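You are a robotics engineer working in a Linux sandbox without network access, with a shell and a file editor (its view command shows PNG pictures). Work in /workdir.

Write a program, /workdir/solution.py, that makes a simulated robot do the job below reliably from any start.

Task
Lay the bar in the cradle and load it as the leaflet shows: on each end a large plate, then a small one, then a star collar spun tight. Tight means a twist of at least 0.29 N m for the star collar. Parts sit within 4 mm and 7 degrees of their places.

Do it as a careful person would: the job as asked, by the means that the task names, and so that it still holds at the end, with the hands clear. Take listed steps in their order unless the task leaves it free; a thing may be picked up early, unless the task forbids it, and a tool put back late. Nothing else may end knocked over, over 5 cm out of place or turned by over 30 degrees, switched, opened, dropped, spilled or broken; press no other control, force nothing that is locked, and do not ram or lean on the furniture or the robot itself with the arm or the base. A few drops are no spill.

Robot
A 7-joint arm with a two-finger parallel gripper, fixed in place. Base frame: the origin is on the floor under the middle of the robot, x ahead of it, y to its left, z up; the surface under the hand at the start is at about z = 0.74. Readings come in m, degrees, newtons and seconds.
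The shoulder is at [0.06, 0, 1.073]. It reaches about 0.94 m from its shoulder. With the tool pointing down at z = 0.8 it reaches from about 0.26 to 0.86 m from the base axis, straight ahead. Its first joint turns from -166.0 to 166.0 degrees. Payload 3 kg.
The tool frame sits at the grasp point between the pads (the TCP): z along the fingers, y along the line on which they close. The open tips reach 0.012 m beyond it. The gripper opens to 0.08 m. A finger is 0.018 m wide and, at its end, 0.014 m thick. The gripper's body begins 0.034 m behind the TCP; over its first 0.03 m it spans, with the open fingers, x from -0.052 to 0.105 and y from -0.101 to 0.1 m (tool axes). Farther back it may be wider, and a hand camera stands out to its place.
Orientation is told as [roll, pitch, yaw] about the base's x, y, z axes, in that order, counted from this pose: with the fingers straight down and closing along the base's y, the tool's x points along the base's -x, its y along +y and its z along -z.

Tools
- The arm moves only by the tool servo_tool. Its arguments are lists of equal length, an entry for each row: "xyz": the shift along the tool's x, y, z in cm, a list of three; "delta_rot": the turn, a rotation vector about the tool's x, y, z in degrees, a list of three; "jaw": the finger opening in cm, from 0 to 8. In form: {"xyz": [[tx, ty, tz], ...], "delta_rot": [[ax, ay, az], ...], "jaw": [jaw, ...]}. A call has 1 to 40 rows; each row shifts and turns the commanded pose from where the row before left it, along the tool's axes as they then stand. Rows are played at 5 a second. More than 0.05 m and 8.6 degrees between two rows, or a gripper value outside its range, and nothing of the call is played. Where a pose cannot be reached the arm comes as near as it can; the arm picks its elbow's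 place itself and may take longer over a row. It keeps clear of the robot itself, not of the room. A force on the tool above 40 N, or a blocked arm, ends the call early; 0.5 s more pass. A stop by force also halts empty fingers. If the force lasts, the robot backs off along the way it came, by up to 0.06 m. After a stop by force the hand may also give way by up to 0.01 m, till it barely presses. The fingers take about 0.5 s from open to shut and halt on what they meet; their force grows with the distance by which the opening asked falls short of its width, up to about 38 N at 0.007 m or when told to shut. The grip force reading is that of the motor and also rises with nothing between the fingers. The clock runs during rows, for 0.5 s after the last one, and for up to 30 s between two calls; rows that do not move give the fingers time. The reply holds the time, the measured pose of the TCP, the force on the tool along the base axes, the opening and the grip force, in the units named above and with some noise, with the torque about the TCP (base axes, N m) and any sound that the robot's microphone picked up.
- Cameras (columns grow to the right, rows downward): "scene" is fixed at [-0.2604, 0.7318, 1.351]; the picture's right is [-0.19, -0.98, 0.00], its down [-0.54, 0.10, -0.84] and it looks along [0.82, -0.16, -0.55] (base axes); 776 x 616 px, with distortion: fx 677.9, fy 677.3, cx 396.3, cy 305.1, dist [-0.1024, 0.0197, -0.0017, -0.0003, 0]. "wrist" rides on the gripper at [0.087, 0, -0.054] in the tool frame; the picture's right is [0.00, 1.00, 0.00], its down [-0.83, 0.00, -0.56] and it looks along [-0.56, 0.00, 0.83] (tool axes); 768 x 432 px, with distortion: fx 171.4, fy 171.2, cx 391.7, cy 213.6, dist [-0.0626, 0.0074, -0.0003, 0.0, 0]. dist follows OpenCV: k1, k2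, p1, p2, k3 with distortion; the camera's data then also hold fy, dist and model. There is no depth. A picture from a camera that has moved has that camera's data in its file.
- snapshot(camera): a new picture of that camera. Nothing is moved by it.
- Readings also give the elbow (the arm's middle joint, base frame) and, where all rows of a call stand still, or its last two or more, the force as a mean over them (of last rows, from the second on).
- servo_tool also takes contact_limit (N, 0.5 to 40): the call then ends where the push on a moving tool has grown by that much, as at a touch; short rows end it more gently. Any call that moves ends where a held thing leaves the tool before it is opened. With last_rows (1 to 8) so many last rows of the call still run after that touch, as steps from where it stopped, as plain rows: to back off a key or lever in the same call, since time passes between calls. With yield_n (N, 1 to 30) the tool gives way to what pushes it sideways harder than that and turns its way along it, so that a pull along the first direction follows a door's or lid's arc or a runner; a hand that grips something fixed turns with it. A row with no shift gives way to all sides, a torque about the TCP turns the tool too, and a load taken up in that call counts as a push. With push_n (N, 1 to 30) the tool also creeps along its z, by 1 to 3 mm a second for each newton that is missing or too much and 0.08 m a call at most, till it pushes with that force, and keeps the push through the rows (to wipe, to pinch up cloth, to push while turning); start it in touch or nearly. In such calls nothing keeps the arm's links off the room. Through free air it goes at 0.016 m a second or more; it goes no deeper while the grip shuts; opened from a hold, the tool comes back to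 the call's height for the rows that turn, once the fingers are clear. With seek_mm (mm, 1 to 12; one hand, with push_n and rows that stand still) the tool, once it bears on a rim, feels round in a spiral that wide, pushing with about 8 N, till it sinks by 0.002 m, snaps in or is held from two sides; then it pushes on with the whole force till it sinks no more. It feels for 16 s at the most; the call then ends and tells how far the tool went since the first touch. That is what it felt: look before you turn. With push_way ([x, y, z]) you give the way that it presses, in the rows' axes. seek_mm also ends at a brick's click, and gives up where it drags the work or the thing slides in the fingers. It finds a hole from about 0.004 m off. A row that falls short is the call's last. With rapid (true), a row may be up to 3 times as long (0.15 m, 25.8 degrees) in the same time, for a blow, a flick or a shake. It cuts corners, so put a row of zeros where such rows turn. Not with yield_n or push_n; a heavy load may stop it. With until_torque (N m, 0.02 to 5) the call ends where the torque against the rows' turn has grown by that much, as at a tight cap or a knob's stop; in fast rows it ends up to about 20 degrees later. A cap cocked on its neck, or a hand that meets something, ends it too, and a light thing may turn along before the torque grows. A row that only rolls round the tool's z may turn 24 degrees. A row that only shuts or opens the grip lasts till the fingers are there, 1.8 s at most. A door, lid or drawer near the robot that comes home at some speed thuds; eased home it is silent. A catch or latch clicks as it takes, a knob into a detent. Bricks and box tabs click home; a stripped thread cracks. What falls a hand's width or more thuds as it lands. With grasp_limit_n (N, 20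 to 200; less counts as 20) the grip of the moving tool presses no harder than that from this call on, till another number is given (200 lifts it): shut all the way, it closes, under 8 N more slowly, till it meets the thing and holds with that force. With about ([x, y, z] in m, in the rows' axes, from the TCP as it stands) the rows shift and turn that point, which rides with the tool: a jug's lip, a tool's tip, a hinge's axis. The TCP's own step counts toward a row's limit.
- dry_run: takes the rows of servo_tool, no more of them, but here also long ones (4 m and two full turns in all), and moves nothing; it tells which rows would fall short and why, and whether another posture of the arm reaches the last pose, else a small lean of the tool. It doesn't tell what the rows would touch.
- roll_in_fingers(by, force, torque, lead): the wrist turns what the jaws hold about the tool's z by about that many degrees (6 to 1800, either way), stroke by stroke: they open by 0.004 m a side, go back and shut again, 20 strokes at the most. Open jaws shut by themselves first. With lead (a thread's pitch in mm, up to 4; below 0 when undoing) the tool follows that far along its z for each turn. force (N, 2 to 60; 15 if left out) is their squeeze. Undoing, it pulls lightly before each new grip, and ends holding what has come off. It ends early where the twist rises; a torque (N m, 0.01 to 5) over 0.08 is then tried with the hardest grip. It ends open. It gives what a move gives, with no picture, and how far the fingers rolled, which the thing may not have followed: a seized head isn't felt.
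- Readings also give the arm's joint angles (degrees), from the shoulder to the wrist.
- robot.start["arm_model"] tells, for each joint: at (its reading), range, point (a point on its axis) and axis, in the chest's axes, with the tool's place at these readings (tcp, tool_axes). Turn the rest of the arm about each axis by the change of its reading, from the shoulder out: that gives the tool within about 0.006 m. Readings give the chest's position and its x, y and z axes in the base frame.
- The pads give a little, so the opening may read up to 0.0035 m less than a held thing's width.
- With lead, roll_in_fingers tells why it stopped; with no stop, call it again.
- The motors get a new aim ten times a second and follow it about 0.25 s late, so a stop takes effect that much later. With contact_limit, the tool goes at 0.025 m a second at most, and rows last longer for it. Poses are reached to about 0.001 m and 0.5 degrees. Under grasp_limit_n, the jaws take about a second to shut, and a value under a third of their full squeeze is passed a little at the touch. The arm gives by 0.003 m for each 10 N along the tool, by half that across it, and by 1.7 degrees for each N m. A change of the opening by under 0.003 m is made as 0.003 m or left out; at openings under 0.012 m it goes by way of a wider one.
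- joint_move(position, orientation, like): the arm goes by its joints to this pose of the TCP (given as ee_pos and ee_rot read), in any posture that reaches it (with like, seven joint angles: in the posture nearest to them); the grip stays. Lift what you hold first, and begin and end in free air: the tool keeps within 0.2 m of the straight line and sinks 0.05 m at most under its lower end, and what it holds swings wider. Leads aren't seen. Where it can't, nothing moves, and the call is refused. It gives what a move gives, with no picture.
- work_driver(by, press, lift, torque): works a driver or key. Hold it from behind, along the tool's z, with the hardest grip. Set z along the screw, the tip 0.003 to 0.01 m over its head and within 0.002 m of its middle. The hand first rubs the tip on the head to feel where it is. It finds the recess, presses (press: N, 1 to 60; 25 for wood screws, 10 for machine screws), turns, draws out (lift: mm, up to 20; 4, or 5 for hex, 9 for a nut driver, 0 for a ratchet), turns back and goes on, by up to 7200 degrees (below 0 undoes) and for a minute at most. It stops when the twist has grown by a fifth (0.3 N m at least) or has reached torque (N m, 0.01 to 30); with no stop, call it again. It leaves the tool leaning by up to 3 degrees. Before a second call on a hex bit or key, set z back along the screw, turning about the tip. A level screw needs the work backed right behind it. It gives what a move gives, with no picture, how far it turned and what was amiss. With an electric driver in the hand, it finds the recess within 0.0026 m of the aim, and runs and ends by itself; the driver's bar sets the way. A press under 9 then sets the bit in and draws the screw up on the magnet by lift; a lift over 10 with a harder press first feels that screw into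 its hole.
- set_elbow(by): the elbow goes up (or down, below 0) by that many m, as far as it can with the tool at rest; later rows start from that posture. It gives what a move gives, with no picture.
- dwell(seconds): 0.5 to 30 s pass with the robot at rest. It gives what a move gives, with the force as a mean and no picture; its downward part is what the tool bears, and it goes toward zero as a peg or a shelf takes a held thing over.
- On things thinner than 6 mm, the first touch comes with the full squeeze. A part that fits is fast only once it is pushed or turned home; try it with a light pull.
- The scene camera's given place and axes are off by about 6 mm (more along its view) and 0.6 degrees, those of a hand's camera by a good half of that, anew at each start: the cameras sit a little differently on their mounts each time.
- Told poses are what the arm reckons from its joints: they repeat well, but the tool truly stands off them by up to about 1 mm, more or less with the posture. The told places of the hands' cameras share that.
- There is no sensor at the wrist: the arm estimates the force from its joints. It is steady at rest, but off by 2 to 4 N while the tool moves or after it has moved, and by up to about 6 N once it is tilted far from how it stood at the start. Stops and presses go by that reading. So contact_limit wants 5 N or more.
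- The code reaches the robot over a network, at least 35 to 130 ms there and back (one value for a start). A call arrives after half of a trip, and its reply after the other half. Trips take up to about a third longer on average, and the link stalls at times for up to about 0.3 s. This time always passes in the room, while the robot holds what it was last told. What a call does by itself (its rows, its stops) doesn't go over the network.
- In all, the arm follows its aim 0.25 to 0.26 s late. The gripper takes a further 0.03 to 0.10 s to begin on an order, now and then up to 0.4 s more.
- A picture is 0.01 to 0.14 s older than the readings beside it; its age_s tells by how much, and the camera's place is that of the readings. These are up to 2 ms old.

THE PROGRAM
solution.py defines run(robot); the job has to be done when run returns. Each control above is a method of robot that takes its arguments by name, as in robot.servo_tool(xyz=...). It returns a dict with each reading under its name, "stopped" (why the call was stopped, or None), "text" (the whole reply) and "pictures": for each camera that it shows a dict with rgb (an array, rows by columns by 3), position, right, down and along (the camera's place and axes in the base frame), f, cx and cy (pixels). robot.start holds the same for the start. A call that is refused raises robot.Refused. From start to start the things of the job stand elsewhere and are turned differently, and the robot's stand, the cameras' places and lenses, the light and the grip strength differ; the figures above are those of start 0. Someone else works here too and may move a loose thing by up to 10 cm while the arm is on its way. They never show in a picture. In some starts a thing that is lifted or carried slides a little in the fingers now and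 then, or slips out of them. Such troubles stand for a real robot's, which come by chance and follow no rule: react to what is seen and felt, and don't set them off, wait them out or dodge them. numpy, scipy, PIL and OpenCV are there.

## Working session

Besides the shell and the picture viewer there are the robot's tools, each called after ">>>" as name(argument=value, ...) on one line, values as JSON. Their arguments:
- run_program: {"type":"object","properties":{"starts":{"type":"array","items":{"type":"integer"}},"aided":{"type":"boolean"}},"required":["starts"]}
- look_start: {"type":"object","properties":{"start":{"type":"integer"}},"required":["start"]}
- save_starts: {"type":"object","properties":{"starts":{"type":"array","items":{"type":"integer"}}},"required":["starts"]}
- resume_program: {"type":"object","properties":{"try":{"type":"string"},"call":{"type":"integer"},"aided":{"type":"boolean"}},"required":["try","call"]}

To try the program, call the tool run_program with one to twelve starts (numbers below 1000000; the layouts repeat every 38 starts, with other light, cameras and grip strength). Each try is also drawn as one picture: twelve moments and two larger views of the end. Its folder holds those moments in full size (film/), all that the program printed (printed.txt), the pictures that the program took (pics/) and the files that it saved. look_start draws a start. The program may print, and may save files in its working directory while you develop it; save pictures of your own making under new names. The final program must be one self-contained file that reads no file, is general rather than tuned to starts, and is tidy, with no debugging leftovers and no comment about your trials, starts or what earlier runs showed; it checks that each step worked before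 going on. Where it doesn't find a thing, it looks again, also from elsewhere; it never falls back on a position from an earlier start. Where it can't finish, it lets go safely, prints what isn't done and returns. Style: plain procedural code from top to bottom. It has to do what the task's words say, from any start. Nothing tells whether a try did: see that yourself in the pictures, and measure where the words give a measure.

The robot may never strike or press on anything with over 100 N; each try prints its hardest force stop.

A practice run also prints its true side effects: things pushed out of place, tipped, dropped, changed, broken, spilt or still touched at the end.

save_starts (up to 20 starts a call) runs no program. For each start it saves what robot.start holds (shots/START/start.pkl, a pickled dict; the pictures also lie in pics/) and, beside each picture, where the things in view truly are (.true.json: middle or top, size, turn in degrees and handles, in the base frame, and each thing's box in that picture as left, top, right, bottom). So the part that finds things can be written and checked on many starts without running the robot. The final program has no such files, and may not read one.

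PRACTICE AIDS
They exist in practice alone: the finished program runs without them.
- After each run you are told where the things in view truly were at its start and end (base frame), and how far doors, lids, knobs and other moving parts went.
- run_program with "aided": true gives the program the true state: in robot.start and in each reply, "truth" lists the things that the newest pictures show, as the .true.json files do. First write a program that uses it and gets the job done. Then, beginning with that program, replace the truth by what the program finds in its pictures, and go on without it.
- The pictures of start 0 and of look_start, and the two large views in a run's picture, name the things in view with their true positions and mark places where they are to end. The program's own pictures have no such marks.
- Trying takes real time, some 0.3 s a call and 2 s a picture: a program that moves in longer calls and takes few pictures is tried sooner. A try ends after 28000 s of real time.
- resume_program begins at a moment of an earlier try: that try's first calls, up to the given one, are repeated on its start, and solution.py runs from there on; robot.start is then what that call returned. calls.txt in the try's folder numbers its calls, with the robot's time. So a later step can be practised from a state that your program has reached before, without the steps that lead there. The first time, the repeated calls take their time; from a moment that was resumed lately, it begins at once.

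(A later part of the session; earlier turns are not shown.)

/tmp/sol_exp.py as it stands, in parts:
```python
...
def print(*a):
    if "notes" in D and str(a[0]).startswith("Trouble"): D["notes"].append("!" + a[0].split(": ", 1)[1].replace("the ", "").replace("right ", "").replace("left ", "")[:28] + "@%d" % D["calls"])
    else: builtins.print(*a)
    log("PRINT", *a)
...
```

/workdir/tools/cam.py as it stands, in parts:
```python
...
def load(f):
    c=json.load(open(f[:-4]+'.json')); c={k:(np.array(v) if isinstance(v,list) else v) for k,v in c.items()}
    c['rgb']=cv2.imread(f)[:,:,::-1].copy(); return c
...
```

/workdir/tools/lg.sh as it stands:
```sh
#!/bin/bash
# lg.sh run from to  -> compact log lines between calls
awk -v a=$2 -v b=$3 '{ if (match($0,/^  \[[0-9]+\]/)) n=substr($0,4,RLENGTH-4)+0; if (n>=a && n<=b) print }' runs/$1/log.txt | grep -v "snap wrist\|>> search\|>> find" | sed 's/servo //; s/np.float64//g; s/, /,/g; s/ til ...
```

>>> run_program(starts=[110,114,115,116,119,120,121,122,123,124,125,126], aided=true)

```text
start 110: the program ran to its end; ended at 1738 s after 1001 calls; force stops 0; side effects: none; picture: runs/058_start110/film.png
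truly, at the start (base frame, m): dumbbell cradle middle [0.484, 0.61, 0.788], turned 44.0 degrees; dumbbell bar middle [0.4, 0.507, 0.762], turned -129.0 degrees; large weight plate middle [0.275, 0.673, 0.794], turned 51.0 degrees; small weight plate middle [0.236, 0.708, 0.784], turned -129.0 degrees; large weight plate middle [0.67, 0.469, 0.794], turned -150.0 degrees; small weight plate middle [0.693, 0.422, 0.784], turned 30.0 degrees; star collar middle [0.195, 0.74, 0.772], turned 134.0 degrees; star collar middle [0.72, 0.377, 0.772], turned -67.0 degrees
truly, at the end (base frame, m): dumbbell cradle middle [0.452, 0.567, 0.788], turned -19.0 degrees; dumbbell bar middle [0.453, 0.566, 0.825], turned 71.0 degrees; large weight plate middle [0.389, 0.589, 0.825], turned 71.0 degrees; small weight plate middle [0.378, 0.593, 0.825], turned 71.0 degrees; large weight plate middle [0.517, 0.544, 0.826], turned 71.0 degrees; small weight plate middle [0.528, 0.54, 0.826], turned 71.0 degrees; star collar middle [0.364, 0.597, 0.825], turned 71.0 degrees; star collar middle [0.542, 0.535, 0.825], turned 71.0 degrees; leaflet middle [0.653, 0.728, 0.873], turned -43.0 degrees; plate stand middle [0.694, 0.423, 0.751], turned -60.0 degrees
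The dumbbell is loaded and both collars are tight.
calls 1001 real 2901 r0.40 r0.37 r0.50 r0.46 r0.40 r0.47 D10.7 l0.37 l0.56 l0.48 l0.46 D15.1

start 114: the program ran to its end; ended at 1537 s after 857 calls; force stops 0; side effects: none; picture: runs/058_start114/film.png
truly, at the start (base frame, m): dumbbell cradle middle [0.512, 0.631, 0.788], turned 24.0 degrees; dumbbell bar middle [0.412, 0.535, 0.762], turned -137.0 degrees; large weight plate middle [0.33, 0.722, 0.794], turned 80.0 degrees; small weight plate middle [0.279, 0.734, 0.784], turned -100.0 degrees; large weight plate middle [0.734, 0.413, 0.794], turned -151.0 degrees; small weight plate middle [0.757, 0.366, 0.784], turned 29.0 degrees; star collar middle [0.228, 0.742, 0.772], turned 163.0 degrees; star collar middle [0.784, 0.321, 0.772], turned -67.0 degrees
truly, at the end (base frame, m): dumbbell cradle middle [0.487, 0.56, 0.788], turned -25.0 degrees; dumbbell bar middle [0.488, 0.56, 0.825], turned -115.0 degrees; large weight plate middle [0.427, 0.588, 0.825], turned -115.0 degrees; small weight plate middle [0.415, 0.593, 0.825], turned -115.0 degrees; large weight plate middle [0.548, 0.53, 0.825], turned -115.0 degrees; small weight plate middle [0.559, 0.525, 0.825], turned -115.0 degrees; star collar middle [0.402, 0.6, 0.825], turned 65.0 degrees; star collar middle [0.573, 0.519, 0.825], turned -115.0 degrees; leaflet middle [0.685, 0.756, 0.873], turned -45.0 degrees; plate stand middle [0.758, 0.367, 0.751], turned -61.0 degrees
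The dumbbell is loaded and both collars are tight.
calls 857 real 2389 r0.44 r0.41 r0.42 D11.9 l0.00 l0.43 l0.44 l0.41 D14.6

start 115: the program ran to its end; ended at 1544 s after 892 calls; force stops 0; side effects: none; picture: runs/058_start115/film.png
truly, at the start (base frame, m): dumbbell cradle middle [0.487, 0.545, 0.788], turned 132.0 degrees; dumbbell bar middle [0.38, 0.43, 0.762], turned -134.0 degrees; large weight plate middle [0.234, 0.628, 0.794], turned 57.0 degrees; small weight plate middle [0.192, 0.659, 0.784], turned -123.0 degrees; large weight plate middle [0.632, 0.293, 0.794], turned -146.0 degrees; small weight plate middle [0.659, 0.249, 0.784], turned 34.0 degrees; star collar middle [0.148, 0.687, 0.772], turned 140.0 degrees; star collar middle [0.689, 0.206, 0.772], turned -63.0 degrees; plate stand middle [0.192, 0.658, 0.751], turned -33.0 degrees
truly, at the end (base frame, m): dumbbell cradle middle [0.475, 0.527, 0.788], turned 144.0 degrees; dumbbell bar middle [0.475, 0.528, 0.825], turned 53.0 degrees; large weight plate middle [0.421, 0.568, 0.824], turned 53.0 degrees; small weight plate middle [0.411, 0.575, 0.824], turned 53.0 degrees; large weight plate middle [0.53, 0.488, 0.824], turned 53.0 degrees; small weight plate middle [0.539, 0.48, 0.824], turned 53.0 degrees; star collar middle [0.399, 0.584, 0.825], turned 53.0 degrees; star collar middle [0.551, 0.471, 0.825], turned 53.0 degrees; leaflet middle [0.581, 0.75, 0.873], turned -42.0 degrees; plate stand middle [0.66, 0.25, 0.751], turned -56.0 degrees
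The dumbbell is loaded and both collars are tight.
calls 892 real 2499 r0.42 r0.38 r0.42 r0.43 D12.7 l0.42 l0.36 l0.48 l0.42 D10.9

start 116: the program ran to its end; ended at 1567 s after 913 calls; force stops 1, the hardest at 40 N; side effects: none; picture: runs/058_start116/film.png
truly, at the start (base frame, m): dumbbell cradle middle [0.385, 0.592, 0.788], turned -145.0 degrees; dumbbell bar middle [0.209, 0.55, 0.762], turned -132.0 degrees; large weight plate middle [0.05, 0.743, 0.794], turned 8.0 degrees; small weight plate middle [0.046, 0.795, 0.784], turned -172.0 degrees; large weight plate middle [0.56, 0.458, 0.794], turned -143.0 degrees; small weight plate middle [0.589, 0.414, 0.784], turned 36.0 degrees; star collar middle [0.038, 0.846, 0.772], turned 91.0 degrees; star collar middle [0.621, 0.373, 0.772], turned -60.0 degrees
truly, at the end (base frame, m): dumbbell cradle middle [0.372, 0.578, 0.788], turned 162.0 degrees; dumbbell bar middle [0.373, 0.578, 0.825], turned 71.0 degrees; large weight plate middle [0.309, 0.599, 0.825], turned 71.0 degrees; small weight plate middle [0.297, 0.603, 0.825], turned 71.0 degrees; large weight plate middle [0.437, 0.556, 0.824], turned 71.0 degrees; small weight plate middle [0.448, 0.552, 0.824], turned 71.0 degrees; star collar middle [0.283, 0.608, 0.825], turned -109.0 degrees; star collar middle [0.462, 0.547, 0.825], turned 71.0 degrees; leaflet middle [0.499, 0.781, 0.873], turned -47.0 degrees; plate stand middle [0.59, 0.414, 0.751], turned -54.0 degrees
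The dumbbell is loaded and both collars are tight.
calls 913 real 2595 r0.43 r0.41 r0.44 D14.5 l0.51 l0.37 l0.54 l0.38 l0.49 D17.0

start 119: the program ran to its end; ended at 1871 s after 1032 calls; force stops 0; side effects: none; picture: runs/058_start119/film.png
truly, at the start (base frame, m): dumbbell cradle middle [0.572, 0.568, 0.788], turned 170.0 degrees; dumbbell bar middle [0.402, 0.504, 0.762], turned -135.0 degrees; large weight plate middle [0.326, 0.751, 0.794], turned 26.0 degrees; small weight plate middle [0.306, 0.799, 0.784], turned -154.0 degrees; large weight plate middle [0.582, 0.32, 0.794], turned -132.0 degrees; small weight plate middle [0.618, 0.283, 0.784], turned 48.0 degrees; star collar middle [0.283, 0.846, 0.772], turned 109.0 degrees; star collar middle [0.658, 0.249, 0.772], turned -49.0 degrees; plate stand middle [0.619, 0.283, 0.751], turned -42.0 degrees
truly, at the end (base frame, m): dumbbell cradle middle [0.483, 0.562, 0.788], turned 157.0 degrees; dumbbell bar middle [0.484, 0.562, 0.825], turned 67.0 degrees; large weight plate middle [0.422, 0.589, 0.824], turned 67.0 degrees; small weight plate middle [0.411, 0.594, 0.824], turned 67.0 degrees; large weight plate middle [0.546, 0.536, 0.824], turned 67.0 degrees; small weight plate middle [0.557, 0.531, 0.824], turned 67.0 degrees; star collar middle [0.397, 0.6, 0.825], turned 67.0 degrees; star collar middle [0.571, 0.524, 0.825], turned 67.0 degrees; leaflet middle [0.685, 0.756, 0.873], turned -45.0 degrees; plate stand middle [0.62, 0.283, 0.751], turned -42.0 degrees; plate stand middle [0.32, 0.771, 0.751], turned -64.0 degrees
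Trouble with the right small plate: the right small plate is not on the bar.
Trouble with the right small plate: the right small plate is not on the bar.
Trouble with the left small plate: the fingers met something on their way to the cradle.
Trouble with the right collar: the fingers met something on their way to the cradle.
Trouble with the left collar: the fingers met something on their way to the cradle.
Trouble with the right collar: the fingers met something on their way to the cradle.
Trouble with the left collar: the fingers met something on their way to the cradle.
The dumbbell is loaded and both collars are tight.
calls 1032 real 3000 r0.00 r0.35 r0.49 r0.33 r0.42 r0.43 D15.7 l0.46 l0.48 l0.54 D17.4

start 120: the program ran to its end; ended at 1737 s after 1042 calls; force stops 0; side effects: none; picture: runs/058_start120/film.png
truly, at the start (base frame, m): dumbbell cradle middle [0.463, 0.545, 0.788], turned -113.0 degrees; dumbbell bar middle [0.351, 0.419, 0.762], turned -136.0 degrees; large weight plate middle [0.219, 0.645, 0.794], turned 33.0 degrees; small weight plate middle [0.193, 0.691, 0.784], turned -148.0 degrees; large weight plate middle [0.541, 0.366, 0.794], turned -155.0 degrees; small weight plate middle [0.561, 0.318, 0.784], turned 25.0 degrees; star collar middle [0.164, 0.734, 0.772], turned 116.0 degrees; star collar middle [0.584, 0.271, 0.772], turned -72.0 degrees; plate stand middle [0.562, 0.318, 0.751], turned -65.0 degrees
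truly, at the end (base frame, m): dumbbell cradle middle [0.443, 0.53, 0.788], turned -30.0 degrees; dumbbell bar middle [0.444, 0.529, 0.825], turned 60.0 degrees; large weight plate middle [0.385, 0.563, 0.825], turned 60.0 degrees; small weight plate middle [0.375, 0.569, 0.825], turned 60.0 degrees; large weight plate middle [0.502, 0.496, 0.824], turned 60.0 degrees; small weight plate middle [0.513, 0.49, 0.824], turned 60.0 degrees; star collar middle [0.362, 0.577, 0.825], turned -120.0 degrees; star collar middle [0.525, 0.482, 0.825], turned 60.0 degrees; plate stand middle [0.562, 0.317, 0.751], turned -65.0 degrees; leaflet middle [0.579, 0.72, 0.873], turned -45.0 degrees
The dumbbell is loaded and both collars are tight.
calls 1042 real 2780 r0.37 r0.38 r0.39 r0.50 r0.43 r0.48 D13.7 l0.32 l0.45 l0.00 l0.49 l0.48 D18.0

start 121: the program ran to its end; ended at 1477 s after 871 calls; force stops 0; side effects: none; picture: runs/058_start121/film.png
truly, at the start (base frame, m): dumbbell cradle middle [0.349, 0.727, 0.788], turned -147.0 degrees; dumbbell bar middle [0.286, 0.545, 0.762], turned -132.0 degrees; large weight plate middle [0.141, 0.751, 0.794], turned 39.0 degrees; small weight plate middle [0.11, 0.793, 0.784], turned -141.0 degrees; large weight plate middle [0.511, 0.516, 0.794], turned -124.0 degrees; small weight plate middle [0.553, 0.484, 0.784], turned 56.0 degrees; star collar middle [0.077, 0.833, 0.772], turned 122.0 degrees; star collar middle [0.596, 0.456, 0.772], turned -41.0 degrees
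truly, at the end (base frame, m): dumbbell cradle middle [0.307, 0.635, 0.788], turned 171.0 degrees; dumbbell bar middle [0.307, 0.635, 0.825], turned 80.0 degrees; large weight plate middle [0.241, 0.646, 0.825], turned 80.0 degrees; small weight plate middle [0.229, 0.648, 0.825], turned 80.0 degrees; large weight plate middle [0.374, 0.623, 0.824], turned 80.0 degrees; small weight plate middle [0.386, 0.621, 0.824], turned 80.0 degrees; star collar middle [0.214, 0.651, 0.825], turned -100.0 degrees; star collar middle [0.4, 0.618, 0.825], turned 80.0 degrees; leaflet middle [0.552, 0.808, 0.873], turned -45.0 degrees; plate stand middle [0.553, 0.485, 0.751], turned -34.0 degrees; plate stand middle [0.11, 0.792, 0.751], turned -51.0 degrees
The dumbbell is loaded and both collars are tight.
calls 871 real 2467 r0.49 r0.37 r0.53 r0.46 D12.2 l0.44 l0.47 l0.49 D10.8

start 122: the program ran to its end; ended at 1522 s after 919 calls; force stops 0; side effects: none; picture: runs/058_start122/film.png
truly, at the start (base frame, m): dumbbell cradle middle [0.544, 0.548, 0.788], turned -127.0 degrees; dumbbell bar middle [0.421, 0.487, 0.762], turned -129.0 degrees; large weight plate middle [0.264, 0.735, 0.794], turned 51.0 degrees; small weight plate middle [0.225, 0.77, 0.784], turned -129.0 degrees; large weight plate middle [0.629, 0.298, 0.794], turned -111.0 degrees; small weight plate middle [0.676, 0.277, 0.784], turned 69.0 degrees; star collar middle [0.184, 0.802, 0.772], turned 135.0 degrees; star collar middle [0.725, 0.26, 0.772], turned -28.0 degrees
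truly, at the end (base frame, m): dumbbell cradle middle [0.508, 0.511, 0.788], turned 148.0 degrees; dumbbell bar middle [0.507, 0.512, 0.825], turned 57.0 degrees; large weight plate middle [0.451, 0.548, 0.824], turned 57.0 degrees; small weight plate middle [0.441, 0.555, 0.824], turned 57.0 degrees; large weight plate middle [0.564, 0.475, 0.826], turned 57.0 degrees; small weight plate middle [0.575, 0.469, 0.826], turned 57.0 degrees; star collar middle [0.428, 0.563, 0.825], turned 57.0 degrees; star collar middle [0.587, 0.46, 0.825], turned 57.0 degrees; plate stand middle [0.678, 0.278, 0.751], turned -21.0 degrees; leaflet middle [0.689, 0.722, 0.873], turned -48.0 degrees
The dumbbell is loaded and both collars are tight.
calls 919 real 2429 r0.43 r0.39 r0.42 r0.35 r0.46 D9.7 l0.48 l0.48 l0.45 D10.4

start 123: the program ran to its end; ended at 7 s after 4 calls; force stops 0; side effects: none; picture: runs/058_start123/film.png
truly, at the start (base frame, m): dumbbell cradle middle [0.332, 0.671, 0.788], turned 86.0 degrees; dumbbell bar middle [0.213, 0.564, 0.762], turned -139.0 degrees; large weight plate middle [0.13, 0.752, 0.794], turned 81.0 degrees; small weight plate middle [0.079, 0.763, 0.784], turned -99.0 degrees; large weight plate middle [0.442, 0.375, 0.794], turned -146.0 degrees; small weight plate middle [0.469, 0.331, 0.784], turned 34.0 degrees; star collar middle [0.028, 0.769, 0.772], turned 165.0 degrees; star collar middle [0.499, 0.288, 0.772], turned -63.0 degrees
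truly, at the end (base frame, m): dumbbell cradle middle [0.332, 0.671, 0.788], turned 86.0 degrees; dumbbell bar middle [0.213, 0.564, 0.762], turned -139.0 degrees; large weight plate middle [0.13, 0.752, 0.794], turned 81.0 degrees; small weight plate middle [0.079, 0.763, 0.784], turned -99.0 degrees; large weight plate middle [0.442, 0.375, 0.794], turned -146.0 degrees; small weight plate middle [0.469, 0.331, 0.784], turned 34.0 degrees; star collar middle [0.028, 0.769, 0.772], turned 165.0 degrees; star collar middle [0.499, 0.288, 0.772], turned -63.0 degrees
Stopped: the place is out of reach. Not done: lay the bar, load the right large plate, load the left large plate, load the right small plate, load the left small plate, load the right collar, load the left collar, tighten the right collar, tighten the left collar
calls 4 real 23

start 124: the program ran to its end; ended at 1641 s after 922 calls; force stops 0; side effects: none; picture: runs/058_start124/film.png
truly, at the start (base frame, m): dumbbell cradle middle [0.372, 0.761, 0.788], turned 75.0 degrees; dumbbell bar middle [0.309, 0.607, 0.762], turned -132.0 degrees; large weight plate middle [0.174, 0.73, 0.794], turned 44.0 degrees; small weight plate middle [0.14, 0.769, 0.784], turned -136.0 degrees; large weight plate middle [0.545, 0.546, 0.794], turned -128.0 degrees; small weight plate middle [0.585, 0.512, 0.784], turned 52.0 degrees; star collar middle [0.104, 0.806, 0.772], turned 127.0 degrees; star collar middle [0.626, 0.481, 0.772], turned -44.0 degrees
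truly, at the end (base frame, m): dumbbell cradle middle [0.367, 0.659, 0.788], turned 155.0 degrees; dumbbell bar middle [0.366, 0.659, 0.825], turned -116.0 degrees; large weight plate middle [0.304, 0.688, 0.825], turned -116.0 degrees; small weight plate middle [0.293, 0.693, 0.825], turned -116.0 degrees; large weight plate middle [0.426, 0.63, 0.824], turned -116.0 degrees; small weight plate middle [0.437, 0.624, 0.824], turned -116.0 degrees; star collar middle [0.28, 0.7, 0.825], turned -116.0 degrees; star collar middle [0.451, 0.619, 0.825], turned -116.0 degrees; plate stand middle [0.585, 0.513, 0.751], turned -38.0 degrees; leaflet middle [0.564, 0.867, 0.873], turned -45.0 degrees; plate stand middle [0.14, 0.769, 0.751], turned -46.0 degrees
The dumbbell is loaded and both collars are tight.
calls 922 real 2632 r0.42 r0.42 r0.50 D7.8 l0.27 l0.42 l0.57 l0.35 l0.50 D12.0

start 125: the program ran to its end; ended at 1807 s after 1048 calls; force stops 0; side effects: none; picture: runs/058_start125/film.png
truly, at the start (base frame, m): dumbbell cradle middle [0.463, 0.583, 0.788], turned 37.0 degrees; dumbbell bar middle [0.39, 0.474, 0.762], turned -133.0 degrees; large weight plate middle [0.223, 0.696, 0.794], turned 24.0 degrees; small weight plate middle [0.204, 0.745, 0.784], turned -156.0 degrees; large weight plate middle [0.594, 0.441, 0.794], turned -136.0 degrees; small weight plate middle [0.628, 0.401, 0.784], turned 44.0 degrees; star collar middle [0.181, 0.792, 0.772], turned 108.0 degrees; star collar middle [0.665, 0.364, 0.772], turned -53.0 degrees; plate stand middle [0.203, 0.744, 0.751], turned -66.0 degrees
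truly, at the end (base frame, m): dumbbell cradle middle [0.439, 0.559, 0.788], turned -23.0 degrees; dumbbell bar middle [0.44, 0.558, 0.825], turned 66.0 degrees; large weight plate middle [0.379, 0.587, 0.824], turned 66.0 degrees; small weight plate middle [0.368, 0.592, 0.824], turned 66.0 degrees; large weight plate middle [0.502, 0.532, 0.825], turned 66.0 degrees; small weight plate middle [0.513, 0.527, 0.825], turned 66.0 degrees; star collar middle [0.354, 0.597, 0.825], turned 66.0 degrees; star collar middle [0.527, 0.52, 0.825], turned 66.0 degrees; leaflet middle [0.654, 0.68, 0.873], turned -47.0 degrees; plate stand middle [0.63, 0.4, 0.751], turned -46.0 degrees
The dumbbell is loaded and both collars are tight.
calls 1048 real 2921 r0.40 r0.43 r0.00 r0.37 r0.42 r0.37 r0.46 D9.6 l0.53 l0.46 l0.00 l0.36 l0.55 D16.1

start 126: the program ran to its end; ended at 1429 s after 826 calls; force stops 0; side effects: none; picture: runs/058_start126/film.png
truly, at the start (base frame, m): dumbbell cradle middle [0.577, 0.543, 0.788], turned 73.0 degrees; dumbbell bar middle [0.445, 0.46, 0.762], turned -127.0 degrees; large weight plate middle [0.309, 0.642, 0.794], turned 38.0 degrees; small weight plate middle [0.28, 0.685, 0.784], turned -142.0 degrees; large weight plate middle [0.733, 0.314, 0.794], turned -115.0 degrees; small weight plate middle [0.779, 0.29, 0.784], turned 65.0 degrees; star collar middle [0.247, 0.725, 0.772], turned 121.0 degrees; star collar middle [0.827, 0.269, 0.772], turned -31.0 degrees
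truly, at the end (base frame, m): dumbbell cradle middle [0.535, 0.495, 0.788], turned 139.0 degrees; dumbbell bar middle [0.536, 0.495, 0.825], turned -131.0 degrees; large weight plate middle [0.484, 0.538, 0.825], turned -131.0 degrees; small weight plate middle [0.475, 0.546, 0.825], turned -131.0 degrees; large weight plate middle [0.586, 0.45, 0.825], turned -131.0 degrees; small weight plate middle [0.595, 0.442, 0.826], turned -131.0 degrees; star collar middle [0.465, 0.557, 0.825], turned -131.0 degrees; star collar middle [0.607, 0.432, 0.825], turned -131.0 degrees; leaflet middle [0.764, 0.659, 0.873], turned -46.0 degrees; plate stand middle [0.779, 0.29, 0.751], turned -25.0 degrees
The dumbbell is loaded and both collars are tight.
calls 826 real 2234 r0.42 r0.50 r0.49 D9.3 l0.45 l0.56 l0.48 D13.8
```

```bash
cd /workdir; cat runs/058_start123/log.txt | cut -c1-520; grep -n "PRINT" runs/058_start119/log.txt | cut -c1-120; grep -n ">> load_plate\|>> find_again\|>> let_go" runs/058_start119/log.txt
```

```text
>> survey call 0
>> search 0.8 call 0
<< search [(np.float64(0.49), [0.346, 0.674, 0.74], 90), (np.float64(0.28), [0.628, 0.656, 0.74], 170), (np.float64(0.27), [0.508, 0.722, 0.74], 120), (np.float64(0.2), [-0.17, 0.662, 0.74], 160), (np.float64(0.11), [0.178, 0.758, 0.74], 110), (np.float64(0.1), [0.532, 0.452, 0.74], 100)]
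>> look_round call 0
  [1] set_e n0 j0.0 t2 p [-0.1691, 0.3738, 1.0805] [-0.1, 0.0, 0.0] F [-0.3, 1.8, -1.1] w 0.08 0.0 q [56, -38, 57, 136, 33, 71, 95]  out of reach, approached as far as the arm can: row 1
  [2] servo n24 j8.0 t5 p [-0.0714, 0.3999, 1.0669] [-0.2, -0.1, 2.9] F [-1.7, 0.1, -0.6] w 0.08 0.0 q [17, -82, 63, 135, 64, 103, 54]  out of reach, approached as far as the arm can: row 5 (row 5: the arm would meet the robot's body; short by 0.009 m and 0.0 degrees)
PRINT Stopped: the place is out of reach. Not done: lay the bar, load the right large plate, load the left large plate, load the right small plate, load the left small plate, load the right collar, load the left collar, tighten the right collar, tighten the left collar
>> let_go call 2
  [3] servo n1 j8.0 t6 p [-0.0715, 0.3998, 1.067] [-0.2, -0.2, 2.8] F [-1.6, -0.1, -0.7] w 0.08 0.0 q [17, -82, 63, 135, 64, 103, 54]  
  [4] servo n3 j8.0 t7 p [-0.0713, 0.4001, 0.9992] [-0.2, -0.1, 2.8] F [-1.3, 0.8, -1.0] w 0.08 0.1 q [21, -81, 71, 141, 70, 95, 55]  
PRINT calls 4 real 23
151:PRINT Trouble with the right small plate: the right small plate is not on the bar.
158:PRINT Trouble with the right small plate: the right small plate is not on the bar.
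242:PRINT Trouble with the left small plate: the fingers met something on their way to the cradle.
302:PRINT Trouble with the right collar: the fingers met something on their way to the cradle.
563:PRINT Trouble with the left collar: the fingers met something on their way to the cradle.
824:PRINT Trouble with the right collar: the fingers met something on their way to the cradle.
1163:PRINT Trouble with the left collar: the fingers met something on their way to the cradle.
1335:PRINT The dumbbell is loaded and both collars are tight.
1339:PRINT calls 1032 real 3000 r0.00 r0.35 r0.49 r0.33 r0.42 r0.43 D15.7 l0.46 l0.48 l0.54 D17.4
70:>> load_plate right large plate call 31
97:>> load_plate left large plate call 47
124:>> load_plate right small plate call 63
152:>> let_go call 79
154:>> load_plate right small plate call 80
159:>> let_go call 81
161:>> find_again right small plate call 82
187:>> find_again right small plate call 103
202:>> load_plate right small plate call 115
243:>> let_go call 141
245:>> find_again left small plate call 142
260:>> load_plate left small plate call 154
303:>> let_go call 181
305:>> find_again right collar call 182
564:>> let_go call 411
566:>> find_again left collar call 412
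825:>> let_go call 641
1164:>> let_go call 900
1336:>> let_go call 1030
```

View /workdir/runs/058_start123/film.png

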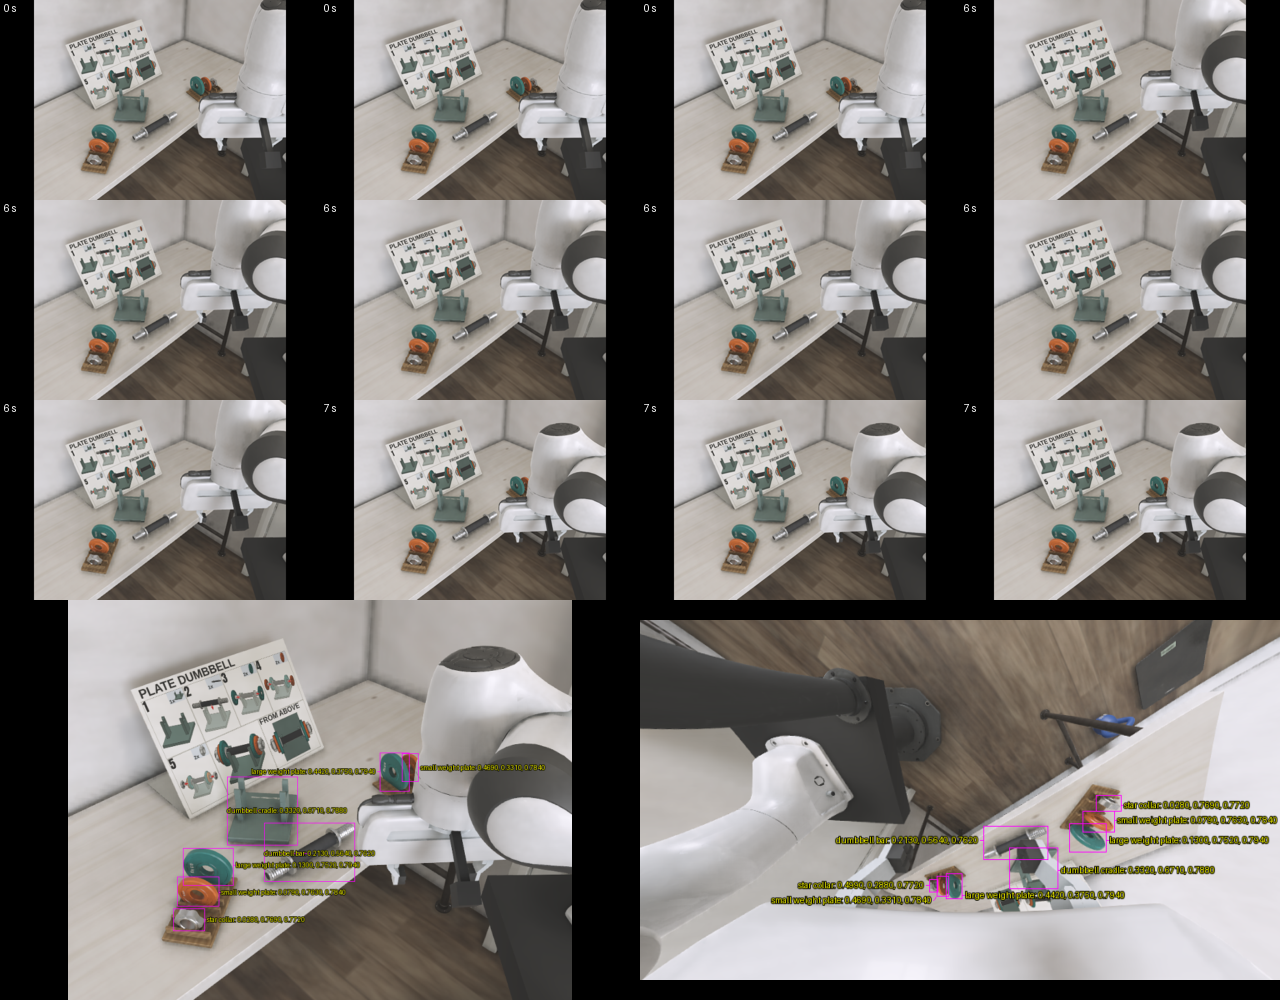

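```bash
cd /workdir && python - <<'E'
import pickle,glob,numpy as np
for f in sorted(glob.glob('shots/*/start.pkl'),key=lambda f:int(f.split('/')[1])):
    s=pickle.load(open(f,'rb')); p=np.array(s['ee_pos'])
    print(f.split('/')[1],p.round(2),np.round(s['ee_rot']).astype(int),np.round(s['joint angles']).astype(int),end=' | ' if int(f.split('/')[1])%2==0 else '\n')
E
echo; for r in runs/058_*; do echo -n "${r#runs/058_start} "; grep -m1 "^  \[1\]" $r/log.txt | sed 's/.* q //' | cut -c1-60; done
```

```text
0 [0.33 0.45 1.05] [0 0 0] [ 58  -2   0 125   0  58  58] | 1 [0.34 0.35 1.08] [0 0 0] [ 51 -18   0 137   0  61  51]
2 [0.49 0.26 1.01] [0 0 0] [ 32  -4   0 133   0  51  32] | 3 [0.43 0.23 1.02] [0 0 0] [ 32 -16   0 144   0  51  33]
4 [0.4  0.1  1.09] [0 0 0] [ 17 -36   0 150   0  66  17] | 5 [0.05 0.52 1.08] [0 0 0] [ 67  -6  23 124   3  62  89]
6 [0.43 0.36 1.  ] [0 0 0] [ 44   0   1 130   0  50  45] | 7 [0.2  0.32 1.06] [0 0 0] [ 66 -35   1 154   0  61  66]
8 [0.39 0.4  1.  ] [0 0 0] [ 50   0   0 130   0  50  50] | 9 [0.23 0.45 1.01] [0 0 0] [ 70  -8   0 136   0  51  70]
10 [-0.06  0.41  1.05] [0 0 0] [ 74 -23  30 143  14  58  95] | 11 [0.2  0.39 1.05] [0 0 0] [ 70 -22   0 144   0  58  70]
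12 [0.32 0.46 1.09] [0 0 0] [ 59  -4   2 120   0  64  61] | 13 [0.09 0.53 1.01] [0 0 0] [ 87   1   0 127   0  52  87]
14 [0.12 0.36 1.05] [0 0 0] [ 78 -31   2 152   1  59  79] | 15 [0.35 0.38 1.05] [0 0 0] [ 53 -10   0 133   0  57  53]
16 [0.39 0.28 1.01] [0 0 0] [ 40 -15   0 146   0  49  40] | 17 [0.35 0.32 1.08] [0 0 0] [ 48 -21   0 139   0  62  48]
18 [0.36 0.14 1.07] [0 0 0] [ 58 -46 -30 154 -23  69  44] | 19 [0.35 0.14 1.07] [0 0 0] [ 25 -42   1 156   1  66  25]
20 [-0.07  0.4   1.02] [0 0 0] [ 78 -20  30 146  12  52  99] | 21 [0.37 0.31 1.06] [0 0 0] [ 46 -18   0 140   0  58  46]
22 [0.35 0.44 1.1 ] [0 0 0] [ 57  -5   0 120   0  65  57] | 23 [0.41 0.35 1.1 ] [0 0 0] [ 43  -9   2 125   0  64  45]
24 [-0.04  0.41  1.03] [0 0 0] [ 74 -22  29 145  13  55  94] | 25 [0.09 0.4  1.04] [0 0 0] [ 74 -24  11 148   6  56  81]
26 [0.36 0.32 1.09] [0 0 0] [ 46 -19   0 136   0  63  46] | 27 [0.43 0.22 1.01] [0 0 0] [ 30 -15   0 145   0  50  30]
28 [0.22 0.39 1.05] [0 0 0] [ 67 -21   0 144   0  58  67] | 29 [-0.03  0.4   1.02] [0 0 0] [ 64 -24  38 147  18  54  88]
30 [0.39 0.13 1.09] [0 0 0] [ 26 -36  -3 150  -2  65  24] | 31 [0.27 0.36 1.02] [0 0 0] [ 60 -19   1 147   0  52  60]
32 [0.3  0.48 1.09] [0 0 0] [ 62  -4   2 120   0  64  64] | 33 [0.13 0.54 1.01] [0 0 0] [ 83   2   0 124   0  53  83]
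34 [0.36 0.43 1.07] [0 0 0] [ 55  -4   0 124   0  60  55] | 35 [0.03 0.52 1.04] [0 0 0] [ 81  -3  12 127   1  56  93]
36 [0.13 0.42 1.09] [0 0 0] [ 76 -22   4 139   2  63  80] | 37 [0.39 0.29 1.04] [0 0 0] [ 42 -17   0 141   0  56  42]
38 [0.48 0.08 1.07] [0 0 0] [ 11 -21   1 141   0  60  11] | 39 [0.47 0.1  1.04] [0 0 0] [ 14 -19   0 144   0  55  14]

110 [48, 19, -2, 104, 1, 57, 40]  
114 [34, 22, 13, 100, -6, 59, 45]  
115 [43, 10, 0, 117, 0, 53, 40]  
116 [59, 8, -10, 120, 2, 53, 38]  
119 [31, 20, 9, 102, -4, 58, 43]  
120 [34, 8, 10, 120, -2, 52, 41]  
121 [57, 26, 3, 93, -2, 61, 42]  
122 [41, 14, -1, 112, 0, 55, 40]  
123 [56, -38, 57, 136, 33, 71, 95]  out of reach, approached as 
124 [65, 28, -6, 90, 3, 62, 40]  
125 [55, 10, -10, 116, 2, 53, 39]  
126 [23, 19, 16, 104, -6, 57, 45]  
```

```bash
cd /workdir && tools/lg.sh 058_start119 63 143 210
```

```text
MEASURE#16 True 0.60 moved 0.7 cradle err ax -0.3 lat 0.8 z 0.0 yaw -0.6; bar err ax -1.2 lat 0.4 z -0.5 yaw 0.4
MEASURE#17 True 0.77 moved 0.0 left large plate err ax -0.2 lat 0.2 z 0.5 yaw 0.4
>> load_plate right small plate call 63
>> take right small plate 0.8245 call 63
CHOOSE right small plate right stand cost 0 hand 49.7 fingers 14.3 stretch 0.167 roll 21 lean 0
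  [64] n14 j3.6 t121 p [0.6192,0.2813,0.8962] [-0.3,0.4,47.4] F [-0.9,-2.3,0.8] w 0.036 0.0 q [16,26,12,110,-8,45,-16]  
MEASURE#18 True 0.78 moved 0.7 right stand err ax 1.4 lat -1.0 z 0.0 yaw -0.2; right small plate err ax 0.8 lat -0.3 z -1.0 yaw -0.2
MEASURE#19 True 0.85 moved 0.5 right small plate err ax 0.6 lat -0.8 z -1.0 yaw -0.2
  [66] n3 j3.6 t124 p [0.6184,0.2819,0.8514] [0.0,0.0,48.0] F [-0.4,-2.0,1.1] w 0.036 0.0 q [16,31,11,110,-9,40,-15]  
  [67] n2 j3.6 t125 p [0.6195,0.2809,0.8506] [0.0,0.0,47.9] F [-0.4,-2.1,1.9] w 0.036 0.0 q [16,31,11,110,-9,40,-16]  
  [68] n5 j3.6 t127 p [0.6187,0.2803,0.8114] [0.0,0.0,47.9] F [1.7,-2.5,-0.3] w 0.036 0.1 q [17,36,10,110,-10,36,-15]  
  [69] n2 j0.0 t128 p [0.6186,0.2804,0.8114] [0.1,0.0,47.5] F [2.0,-2.0,0.5] w 0.0114 38.9 q [17,36,10,110,-10,36,-14]  
  [70] n4 j0.0 t130 p [0.619,0.2802,0.8514] [0.1,0.1,47.4] F [-0.4,-2.6,-1.7] w 0.0114 39.1 q [16,31,11,110,-9,40,-15]  
<< take True
>> start_on_bar right small plate 0.125 0.108 0 call 70
  [71] n10 j0.0 t132 p [0.631,0.4536,0.853] [-0.2,-0.3,65.9] F [1.0,-2.2,-1.1] w 0.0114 38.8 q [27,48,15,81,-14,53,-20]  
MEASURE#20 True 0.84 moved 1.2 right small plate err ax -0.1 lat 0.1 z -1.0 yaw 6.1
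MEASURE#21 True 0.49 moved 4.2 cradle err ax -4.4 lat 1.2 z 0.0 yaw -0.5; bar err ax -5.3 lat 0.8 z -0.5 yaw 0.5
  [73] n2 j0.0 t134 p [0.635,0.4506,0.8521] [0.3,-0.1,66.4] F [-0.4,-0.9,0.0] w 0.0114 38.3 q [27,48,15,80,-14,54,-21]  
  [74] n2 j0.0 t135 p [0.6343,0.4514,0.8533] [-0.4,0.2,66.4] F [-1.1,-1.9,-0.9] w 0.0114 38.8 q [27,48,15,80,-14,54,-21]  
  [75] n7 j0.0 t137 p [0.6188,0.4574,0.8528] [0.1,0.0,66.4] F [-0.4,-1.6,-0.5] w 0.0114 39.0 q [28,47,15,83,-14,52,-20]  
  [76] n4 j0.0 t139 p [0.6159,0.4583,0.8522] [-0.8,-0.3,65.9] F [12.5,-1.4,-4.3] w 0.0114 39.1 q [28,46,15,84,-14,51,-18]  
  [77] n2 j1.8 t140 p [0.6161,0.4583,0.8525] [-0.8,-0.3,66.0] F [-0.1,-2.6,1.9] w 0.0185 0.0 q [28,46,15,84,-14,51,-19]  
  [78] n4 j1.8 t142 p [0.6108,0.4603,0.9151] [0.1,0.1,66.5] F [-0.2,-2.0,-0.1] w 0.0185 0.0 q [27,41,16,84,-12,58,-20]  
MEASURE#22 True 0.52 moved 1.4 cradle err ax -3.0 lat 1.3 z 0.0 yaw -0.8; bar err ax -4.8 lat 0.5 z -0.5 yaw 0.2
MEASURE#23 False 0.06 moved 0.0 right small plate err ax 6.6 lat -72.7 z 48.5 yaw 1.2
PRINT Trouble with the right small plate: the right small plate is not on the bar.
>> let_go call 79
  [80] n1 j1.8 t144 p [0.6107,0.4603,0.9202] [0.2,0.1,66.5] F [0.1,-1.5,-0.5] w 0.0185 0.1 q [27,40,16,84,-12,58,-20]  
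>> load_plate right small plate call 80
MEASURE#24 True 0.54 moved 0.4 cradle err ax -3.3 lat 1.6 z 0.0 yaw -0.9; bar err ax -5.1 lat 0.7 z -0.5 yaw 0.1
MEASURE#25 False 0.05 moved 0.0 right small plate err ax 6.4 lat -72.4 z 48.5 yaw 1.1
PRINT Trouble with the right small plate: the right small plate is not on the bar.
>> let_go call 81
  [82] n1 j1.8 t146 p [0.6107,0.4604,0.9202] [0.1,0.1,66.5] F [0.1,-1.3,-0.3] w 0.0185 0.0 q [27,40,16,84,-12,58,-20]  
>> look_round call 82
  [83] n14 j1.8 t149 p [0.5874,0.3051,1.0] [-0.1,0.3,-10.3] F [1.7,-2.6,-0.1] w 0.0185 0.0 q [26,15,5,110,-1,56,41]  
  [85] n11 j1.8 t152 p [0.5229,0.3831,0.9996] [0.1,0.0,39.5] F [0.9,-2.0,-0.1] w 0.0185 0.1 q [27,14,13,112,-4,55,3]  
  [87] n11 j1.8 t155 p [0.4592,0.4607,1.0009] [-0.2,0.0,89.7] F [0.4,-2.2,0.3] w 0.0185 0.0 q [29,16,22,110,-7,56,-36]  
  [89] n23 j1.8 t161 p [0.5977,0.3899,0.8988] [-0.1,0.1,-43.9] F [1.5,-0.9,1.5] w 0.0185 0.0 q [37,31,-2,100,1,48,79]  
  [91] n15 j1.8 t165 p [0.5973,0.3899,0.9002] [0.1,0.0,36.0] F [-0.8,-1.3,1.7] w 0.0185 0.0 q [25,32,12,100,-8,49,5]  
  [93] n15 j1.8 t168 p [0.5973,0.3895,0.9] [-0.1,0.3,115.6] F [1.8,-1.3,0.7] w 0.0185 0.0 q [13,34,26,100,-19,50,-68]  
POSE 0.74 [0.5917 0.3884 0.7757] true (array([-0.,-3.,-0.]),90)
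CHOOSE cradle None cost 0 hand 7.9 fingers 0.7 stretch 0.127 roll 103 lean 14
  [95] n10 j4.6 t175 p [0.5196,0.502,0.8953] [0.1,13.7,156.5] F [0.4,-2.7,0.7] w 0.0464 0.0 q [26,37,27,98,-38,51,-83]  
MEASURE#26 True 0.56 moved 1.6 cradle err ax -2.1 lat 0.5 z 0.0 yaw -0.6; bar err ax -3.9 lat -0.3 z -0.5 yaw 0.4
  [97] n3 j4.6 t178 p [0.5094,0.5075,0.8671] [-0.2,14.2,156.4] F [2.0,-2.5,2.9] w 0.0464 0.0 q [28,39,26,98,-41,49,-80]  
  [98] n2 j4.6 t179 p [0.5094,0.5075,0.8673] [-0.2,14.2,156.4] F [2.1,-2.4,2.8] w 0.0464 0.0 q [28,39,26,98,-41,49,-80]  
  [99] n6 j4.6 t181 p [0.5192,0.5044,0.8291] [0.0,13.8,156.1] F [-0.6,-1.3,0.9] w 0.0464 0.1 q [29,43,24,97,-42,46,-79]  
  [100] n2 j0.0 t182 p [0.5192,0.5041,0.8292] [0.1,13.8,156.1] F [-0.1,-1.6,1.5] w 0.0276 39.6 q [29,43,24,97,-42,46,-79]  
  [101] n12 j0.0 t185 p [0.4844,0.5637,0.8282] [0.7,13.8,155.7] F [9.7,-15.8,0.9] w 0.0276 39.0 q [36,48,25,88,-42,52,-76]  
  [102] n2 j5.0 t187 p [0.4846,0.5635,0.8282] [0.6,13.8,155.7] F [0.6,-1.3,0.9] w 0.0495 0.2 q [36,48,24,88,-42,52,-76]  
  [103] n4 j5.0 t188 p [0.477,0.5722,0.9151] [0.1,13.6,155.6] F [-0.2,-0.8,0.2] w 0.0495 0.0 q [35,40,28,88,-37,59,-78]  
>> look_round call 103
  [104] n28 j5.0 t195 p [0.5532,0.2371,1.0005] [0.0,0.2,-14.3] F [0.1,0.0,0.5] w 0.0495 0.1 q [18,5,8,124,-1,52,40]  
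  [106] n11 j5.0 t198 p [0.4949,0.3172,1.0] [-0.1,0.2,36.2] F [0.9,-2.2,0.7] w 0.0495 0.1 q [22,3,15,126,-1,51,1]  
  [108] n11 j5.0 t201 p [0.4358,0.3986,0.9999] [0.0,0.1,86.1] F [-0.8,-1.6,0.5] w 0.0495 0.0 q [26,5,21,124,-2,52,-38]  
  [110] n22 j5.0 t206 p [0.5975,0.3908,0.9004] [0.3,-0.2,-43.9] F [1.2,-2.0,2.7] w 0.0495 0.2 q [36,31,0,101,0,48,80]  
  [112] n15 j5.0 t210 p [0.5979,0.3909,0.8996] [0.2,0.2,36.0] F [-0.8,-1.6,0.6] w 0.0495 0.1 q [23,32,14,100,-10,49,6]  
  [114] n15 j5.0 t214 p [0.5975,0.39,0.9003] [0.1,0.0,116.0] F [-1.6,-2.2,1.6] w 0.0495 0.0 q [11,35,28,100,-20,51,-68]  
POSE 0.76 [0.5922 0.3889 0.7747] true (array([ 0.,-2.,-1.]),90)
>> load_plate right small plate call 115
>> take right small plate 0.8245 call 115
CHOOSE right small plate None cost 0 hand 41.0 fingers 34.1 stretch 0.135 roll 29 lean 1
  [116] n11 j3.6 t222 p [0.5922,0.3895,0.8946] [-0.6,-0.2,65.2] F [0.9,-2.4,0.2] w 0.0355 0.1 q [19,32,19,102,-14,48,-20]  
MEASURE#27 True 0.84 moved 0.5 right small plate err ax 1.5 lat -1.5 z -1.3 yaw -0.7
  [118] n3 j3.6 t225 p [0.5915,0.3891,0.8418] [-0.6,-0.1,64.3] F [1.0,-3.3,1.3] w 0.0355 0.0 q [21,38,17,102,-16,42,-18]  
  [119] n2 j3.6 t226 p [0.5915,0.389,0.8419] [-0.6,-0.1,64.3] F [1.1,-3.3,1.2] w 0.0355 0.0 q [21,38,17,102,-16,42,-18]  
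  [120] n6 j3.6 t228 p [0.593,0.3897,0.8017] [-0.4,-0.6,64.2] F [0.0,-2.8,-0.5] w 0.0355 0.1 q [21,42,16,101,-17,39,-18]  
  [121] n2 j0.0 t229 p [0.5931,0.3898,0.8019] [-0.3,-0.6,64.2] F [0.0,-2.3,0.0] w 0.0114 39.3 q [21,42,16,101,-17,39,-18]  
  [122] n5 j0.0 t231 p [0.5927,0.3893,0.8511] [-0.4,-0.5,64.2] F [2.6,-1.4,-1.4] w 0.0114 38.8 q [20,37,18,102,-15,43,-18]  
<< take True
>> start_on_bar right small plate 0.125 0.108 0 call 122
  [123] n8 j0.0 t233 p [0.5995,0.5145,0.8518] [0.1,-0.6,66.2] F [1.0,-2.0,-0.6] w 0.0114 38.6 q [31,52,18,75,-16,55,-15]  
MEASURE#28 True 0.84 moved 1.0 right small plate err ax -0.3 lat -0.7 z -0.4 yaw 0.3
MEASURE#29 True 0.47 moved 1.6 cradle err ax -1.8 lat 1.0 z 0.0 yaw -0.5; bar err ax -3.1 lat 1.5 z -0.5 yaw -0.5
  [125] n2 j0.0 t236 p [0.5988,0.5107,0.8514] [-0.2,0.2,65.7] F [0.8,-1.2,-1.2] w 0.0114 38.9 q [31,51,17,76,-17,56,-14]  
  [126] n2 j0.0 t236 p [0.5992,0.5108,0.8513] [0.3,-0.1,65.4] F [2.6,-1.7,-0.9] w 0.0114 38.9 q [31,51,18,76,-16,56,-14]  
  [127] n7 j0.0 t238 p [0.5838,0.518,0.8504] [0.1,0.4,65.4] F [1.6,-1.1,-3.2] w 0.0114 39.3 q [32,50,18,77,-16,55,-12]  
  [128] n4 j0.0 t240 p [0.5758,0.5214,0.8507] [0.1,0.4,65.4] F [1.9,-3.1,-1.2] w 0.0114 38.9 q [32,50,18,78,-16,55,-12]  
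  [129] n2 j1.8 t241 p [0.5775,0.521,0.8532] [-0.2,0.0,65.3] F [2.9,-3.0,4.9] w 0.0179 0.0 q [32,49,18,79,-17,54,-12]  
  [130] n4 j1.8 t242 p [0.5756,0.5215,0.9149] [-0.1,0.2,65.3] F [0.7,-2.3,2.5] w 0.0185 0.1 q [32,44,19,78,-15,60,-12]  
MEASURE#30 True 0.58 moved 0.8 cradle err ax -1.0 lat 0.9 z 0.0 yaw -0.6; bar err ax -2.3 lat 1.4 z -0.5 yaw -0.6
MEASURE#31 True 0.83 moved 1.8 right small plate err ax -1.0 lat 0.9 z 0.5 yaw 0.4
  [132] n5 j0.0 t245 p [0.6013,0.5091,0.8944] [-0.1,0.2,65.3] F [0.3,-2.0,1.1] w 0.0 27.3 q [31,48,18,75,-15,60,-14]  
  [133] n2 j0.0 t246 p [0.6016,0.5099,0.8526] [-0.1,0.2,65.3] F [-0.7,-1.7,1.3] w 0.0 27.0 q [31,51,17,75,-16,56,-14]  
  [134] n10 j0.0 t249 p [0.5732,0.5231,0.8543] [0.0,0.1,65.3] F [4.1,-2.6,4.3] w 0.0 26.9 q [32,49,18,79,-16,54,-12]  
  [135] n5 j0.0 t250 p [0.5794,0.5198,0.9151] [-0.1,0.2,65.3] F [2.1,-4.1,-0.9] w 0.0 26.9 q [32,44,18,78,-15,60,-13]  
MEASURE#32 True 0.59 moved 0.7 cradle err ax -1.6 lat 1.1 z 0.0 yaw -0.6; bar err ax -2.9 lat 1.6 z -0.5 yaw -0.6
MEASURE#33 True 0.62 moved 0.0 right small plate err ax -2.4 lat 1.1 z 0.5 yaw -0.6
CHOOSE cradle None cost 0 hand 7.9 fingers 0.7 stretch 0.098 roll 97 lean 14
  [137] n17 j4.6 t256 p [0.485,0.5627,0.8954] [0.0,14.0,155.3] F [1.5,-1.9,0.1] w 0.0456 0.1 q [34,41,28,90,-39,56,-78]  
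MEASURE#34 True 0.62 moved 3.3 cradle err ax 1.6 lat 0.0 z 0.0 yaw -0.5; bar err ax 0.2 lat 0.5 z -0.5 yaw -0.5
  [139] n3 j4.6 t259 p [0.4739,0.5683,0.8671] [0.0,14.0,155.8] F [1.6,0.1,0.9] w 0.0456 0.1 q [35,44,27,90,-40,54,-76]  
  [140] n2 j4.6 t260 p [0.4739,0.5683,0.8671] [0.0,14.0,155.3] F [1.8,0.6,1.2] w 0.0456 0.1 q [35,44,26,90,-40,54,-75]  
  [141] n5 j4.6 t262 p [0.4821,0.5683,0.8375] [-0.6,13.0,155.2] F [0.7,-1.4,1.7] w 0.0456 0.1 q [35,47,26,88,-41,52,-75] STOP row 5: the force on the tool changed by as much as was asked
PRINT Trouble with the left small plate: the fingers met something on their way to the cradle.
>> let_go call 141
  [142] n6 j4.6 t264 p [0.4809,0.5687,0.9203] [-0.6,13.1,155.2] F [2.1,-0.6,1.2] w 0.0456 0.1 q [33,40,29,89,-37,58,-79]  
>> look_round call 142
  [143] n23 j4.6 t269 p [0.3543,0.6206,0.9992] [-0.2,0.1,23.0] F [0.8,-1.2,1.2] w 0.0456 0.0 q [51,29,17,90,-10,63,47]  
```

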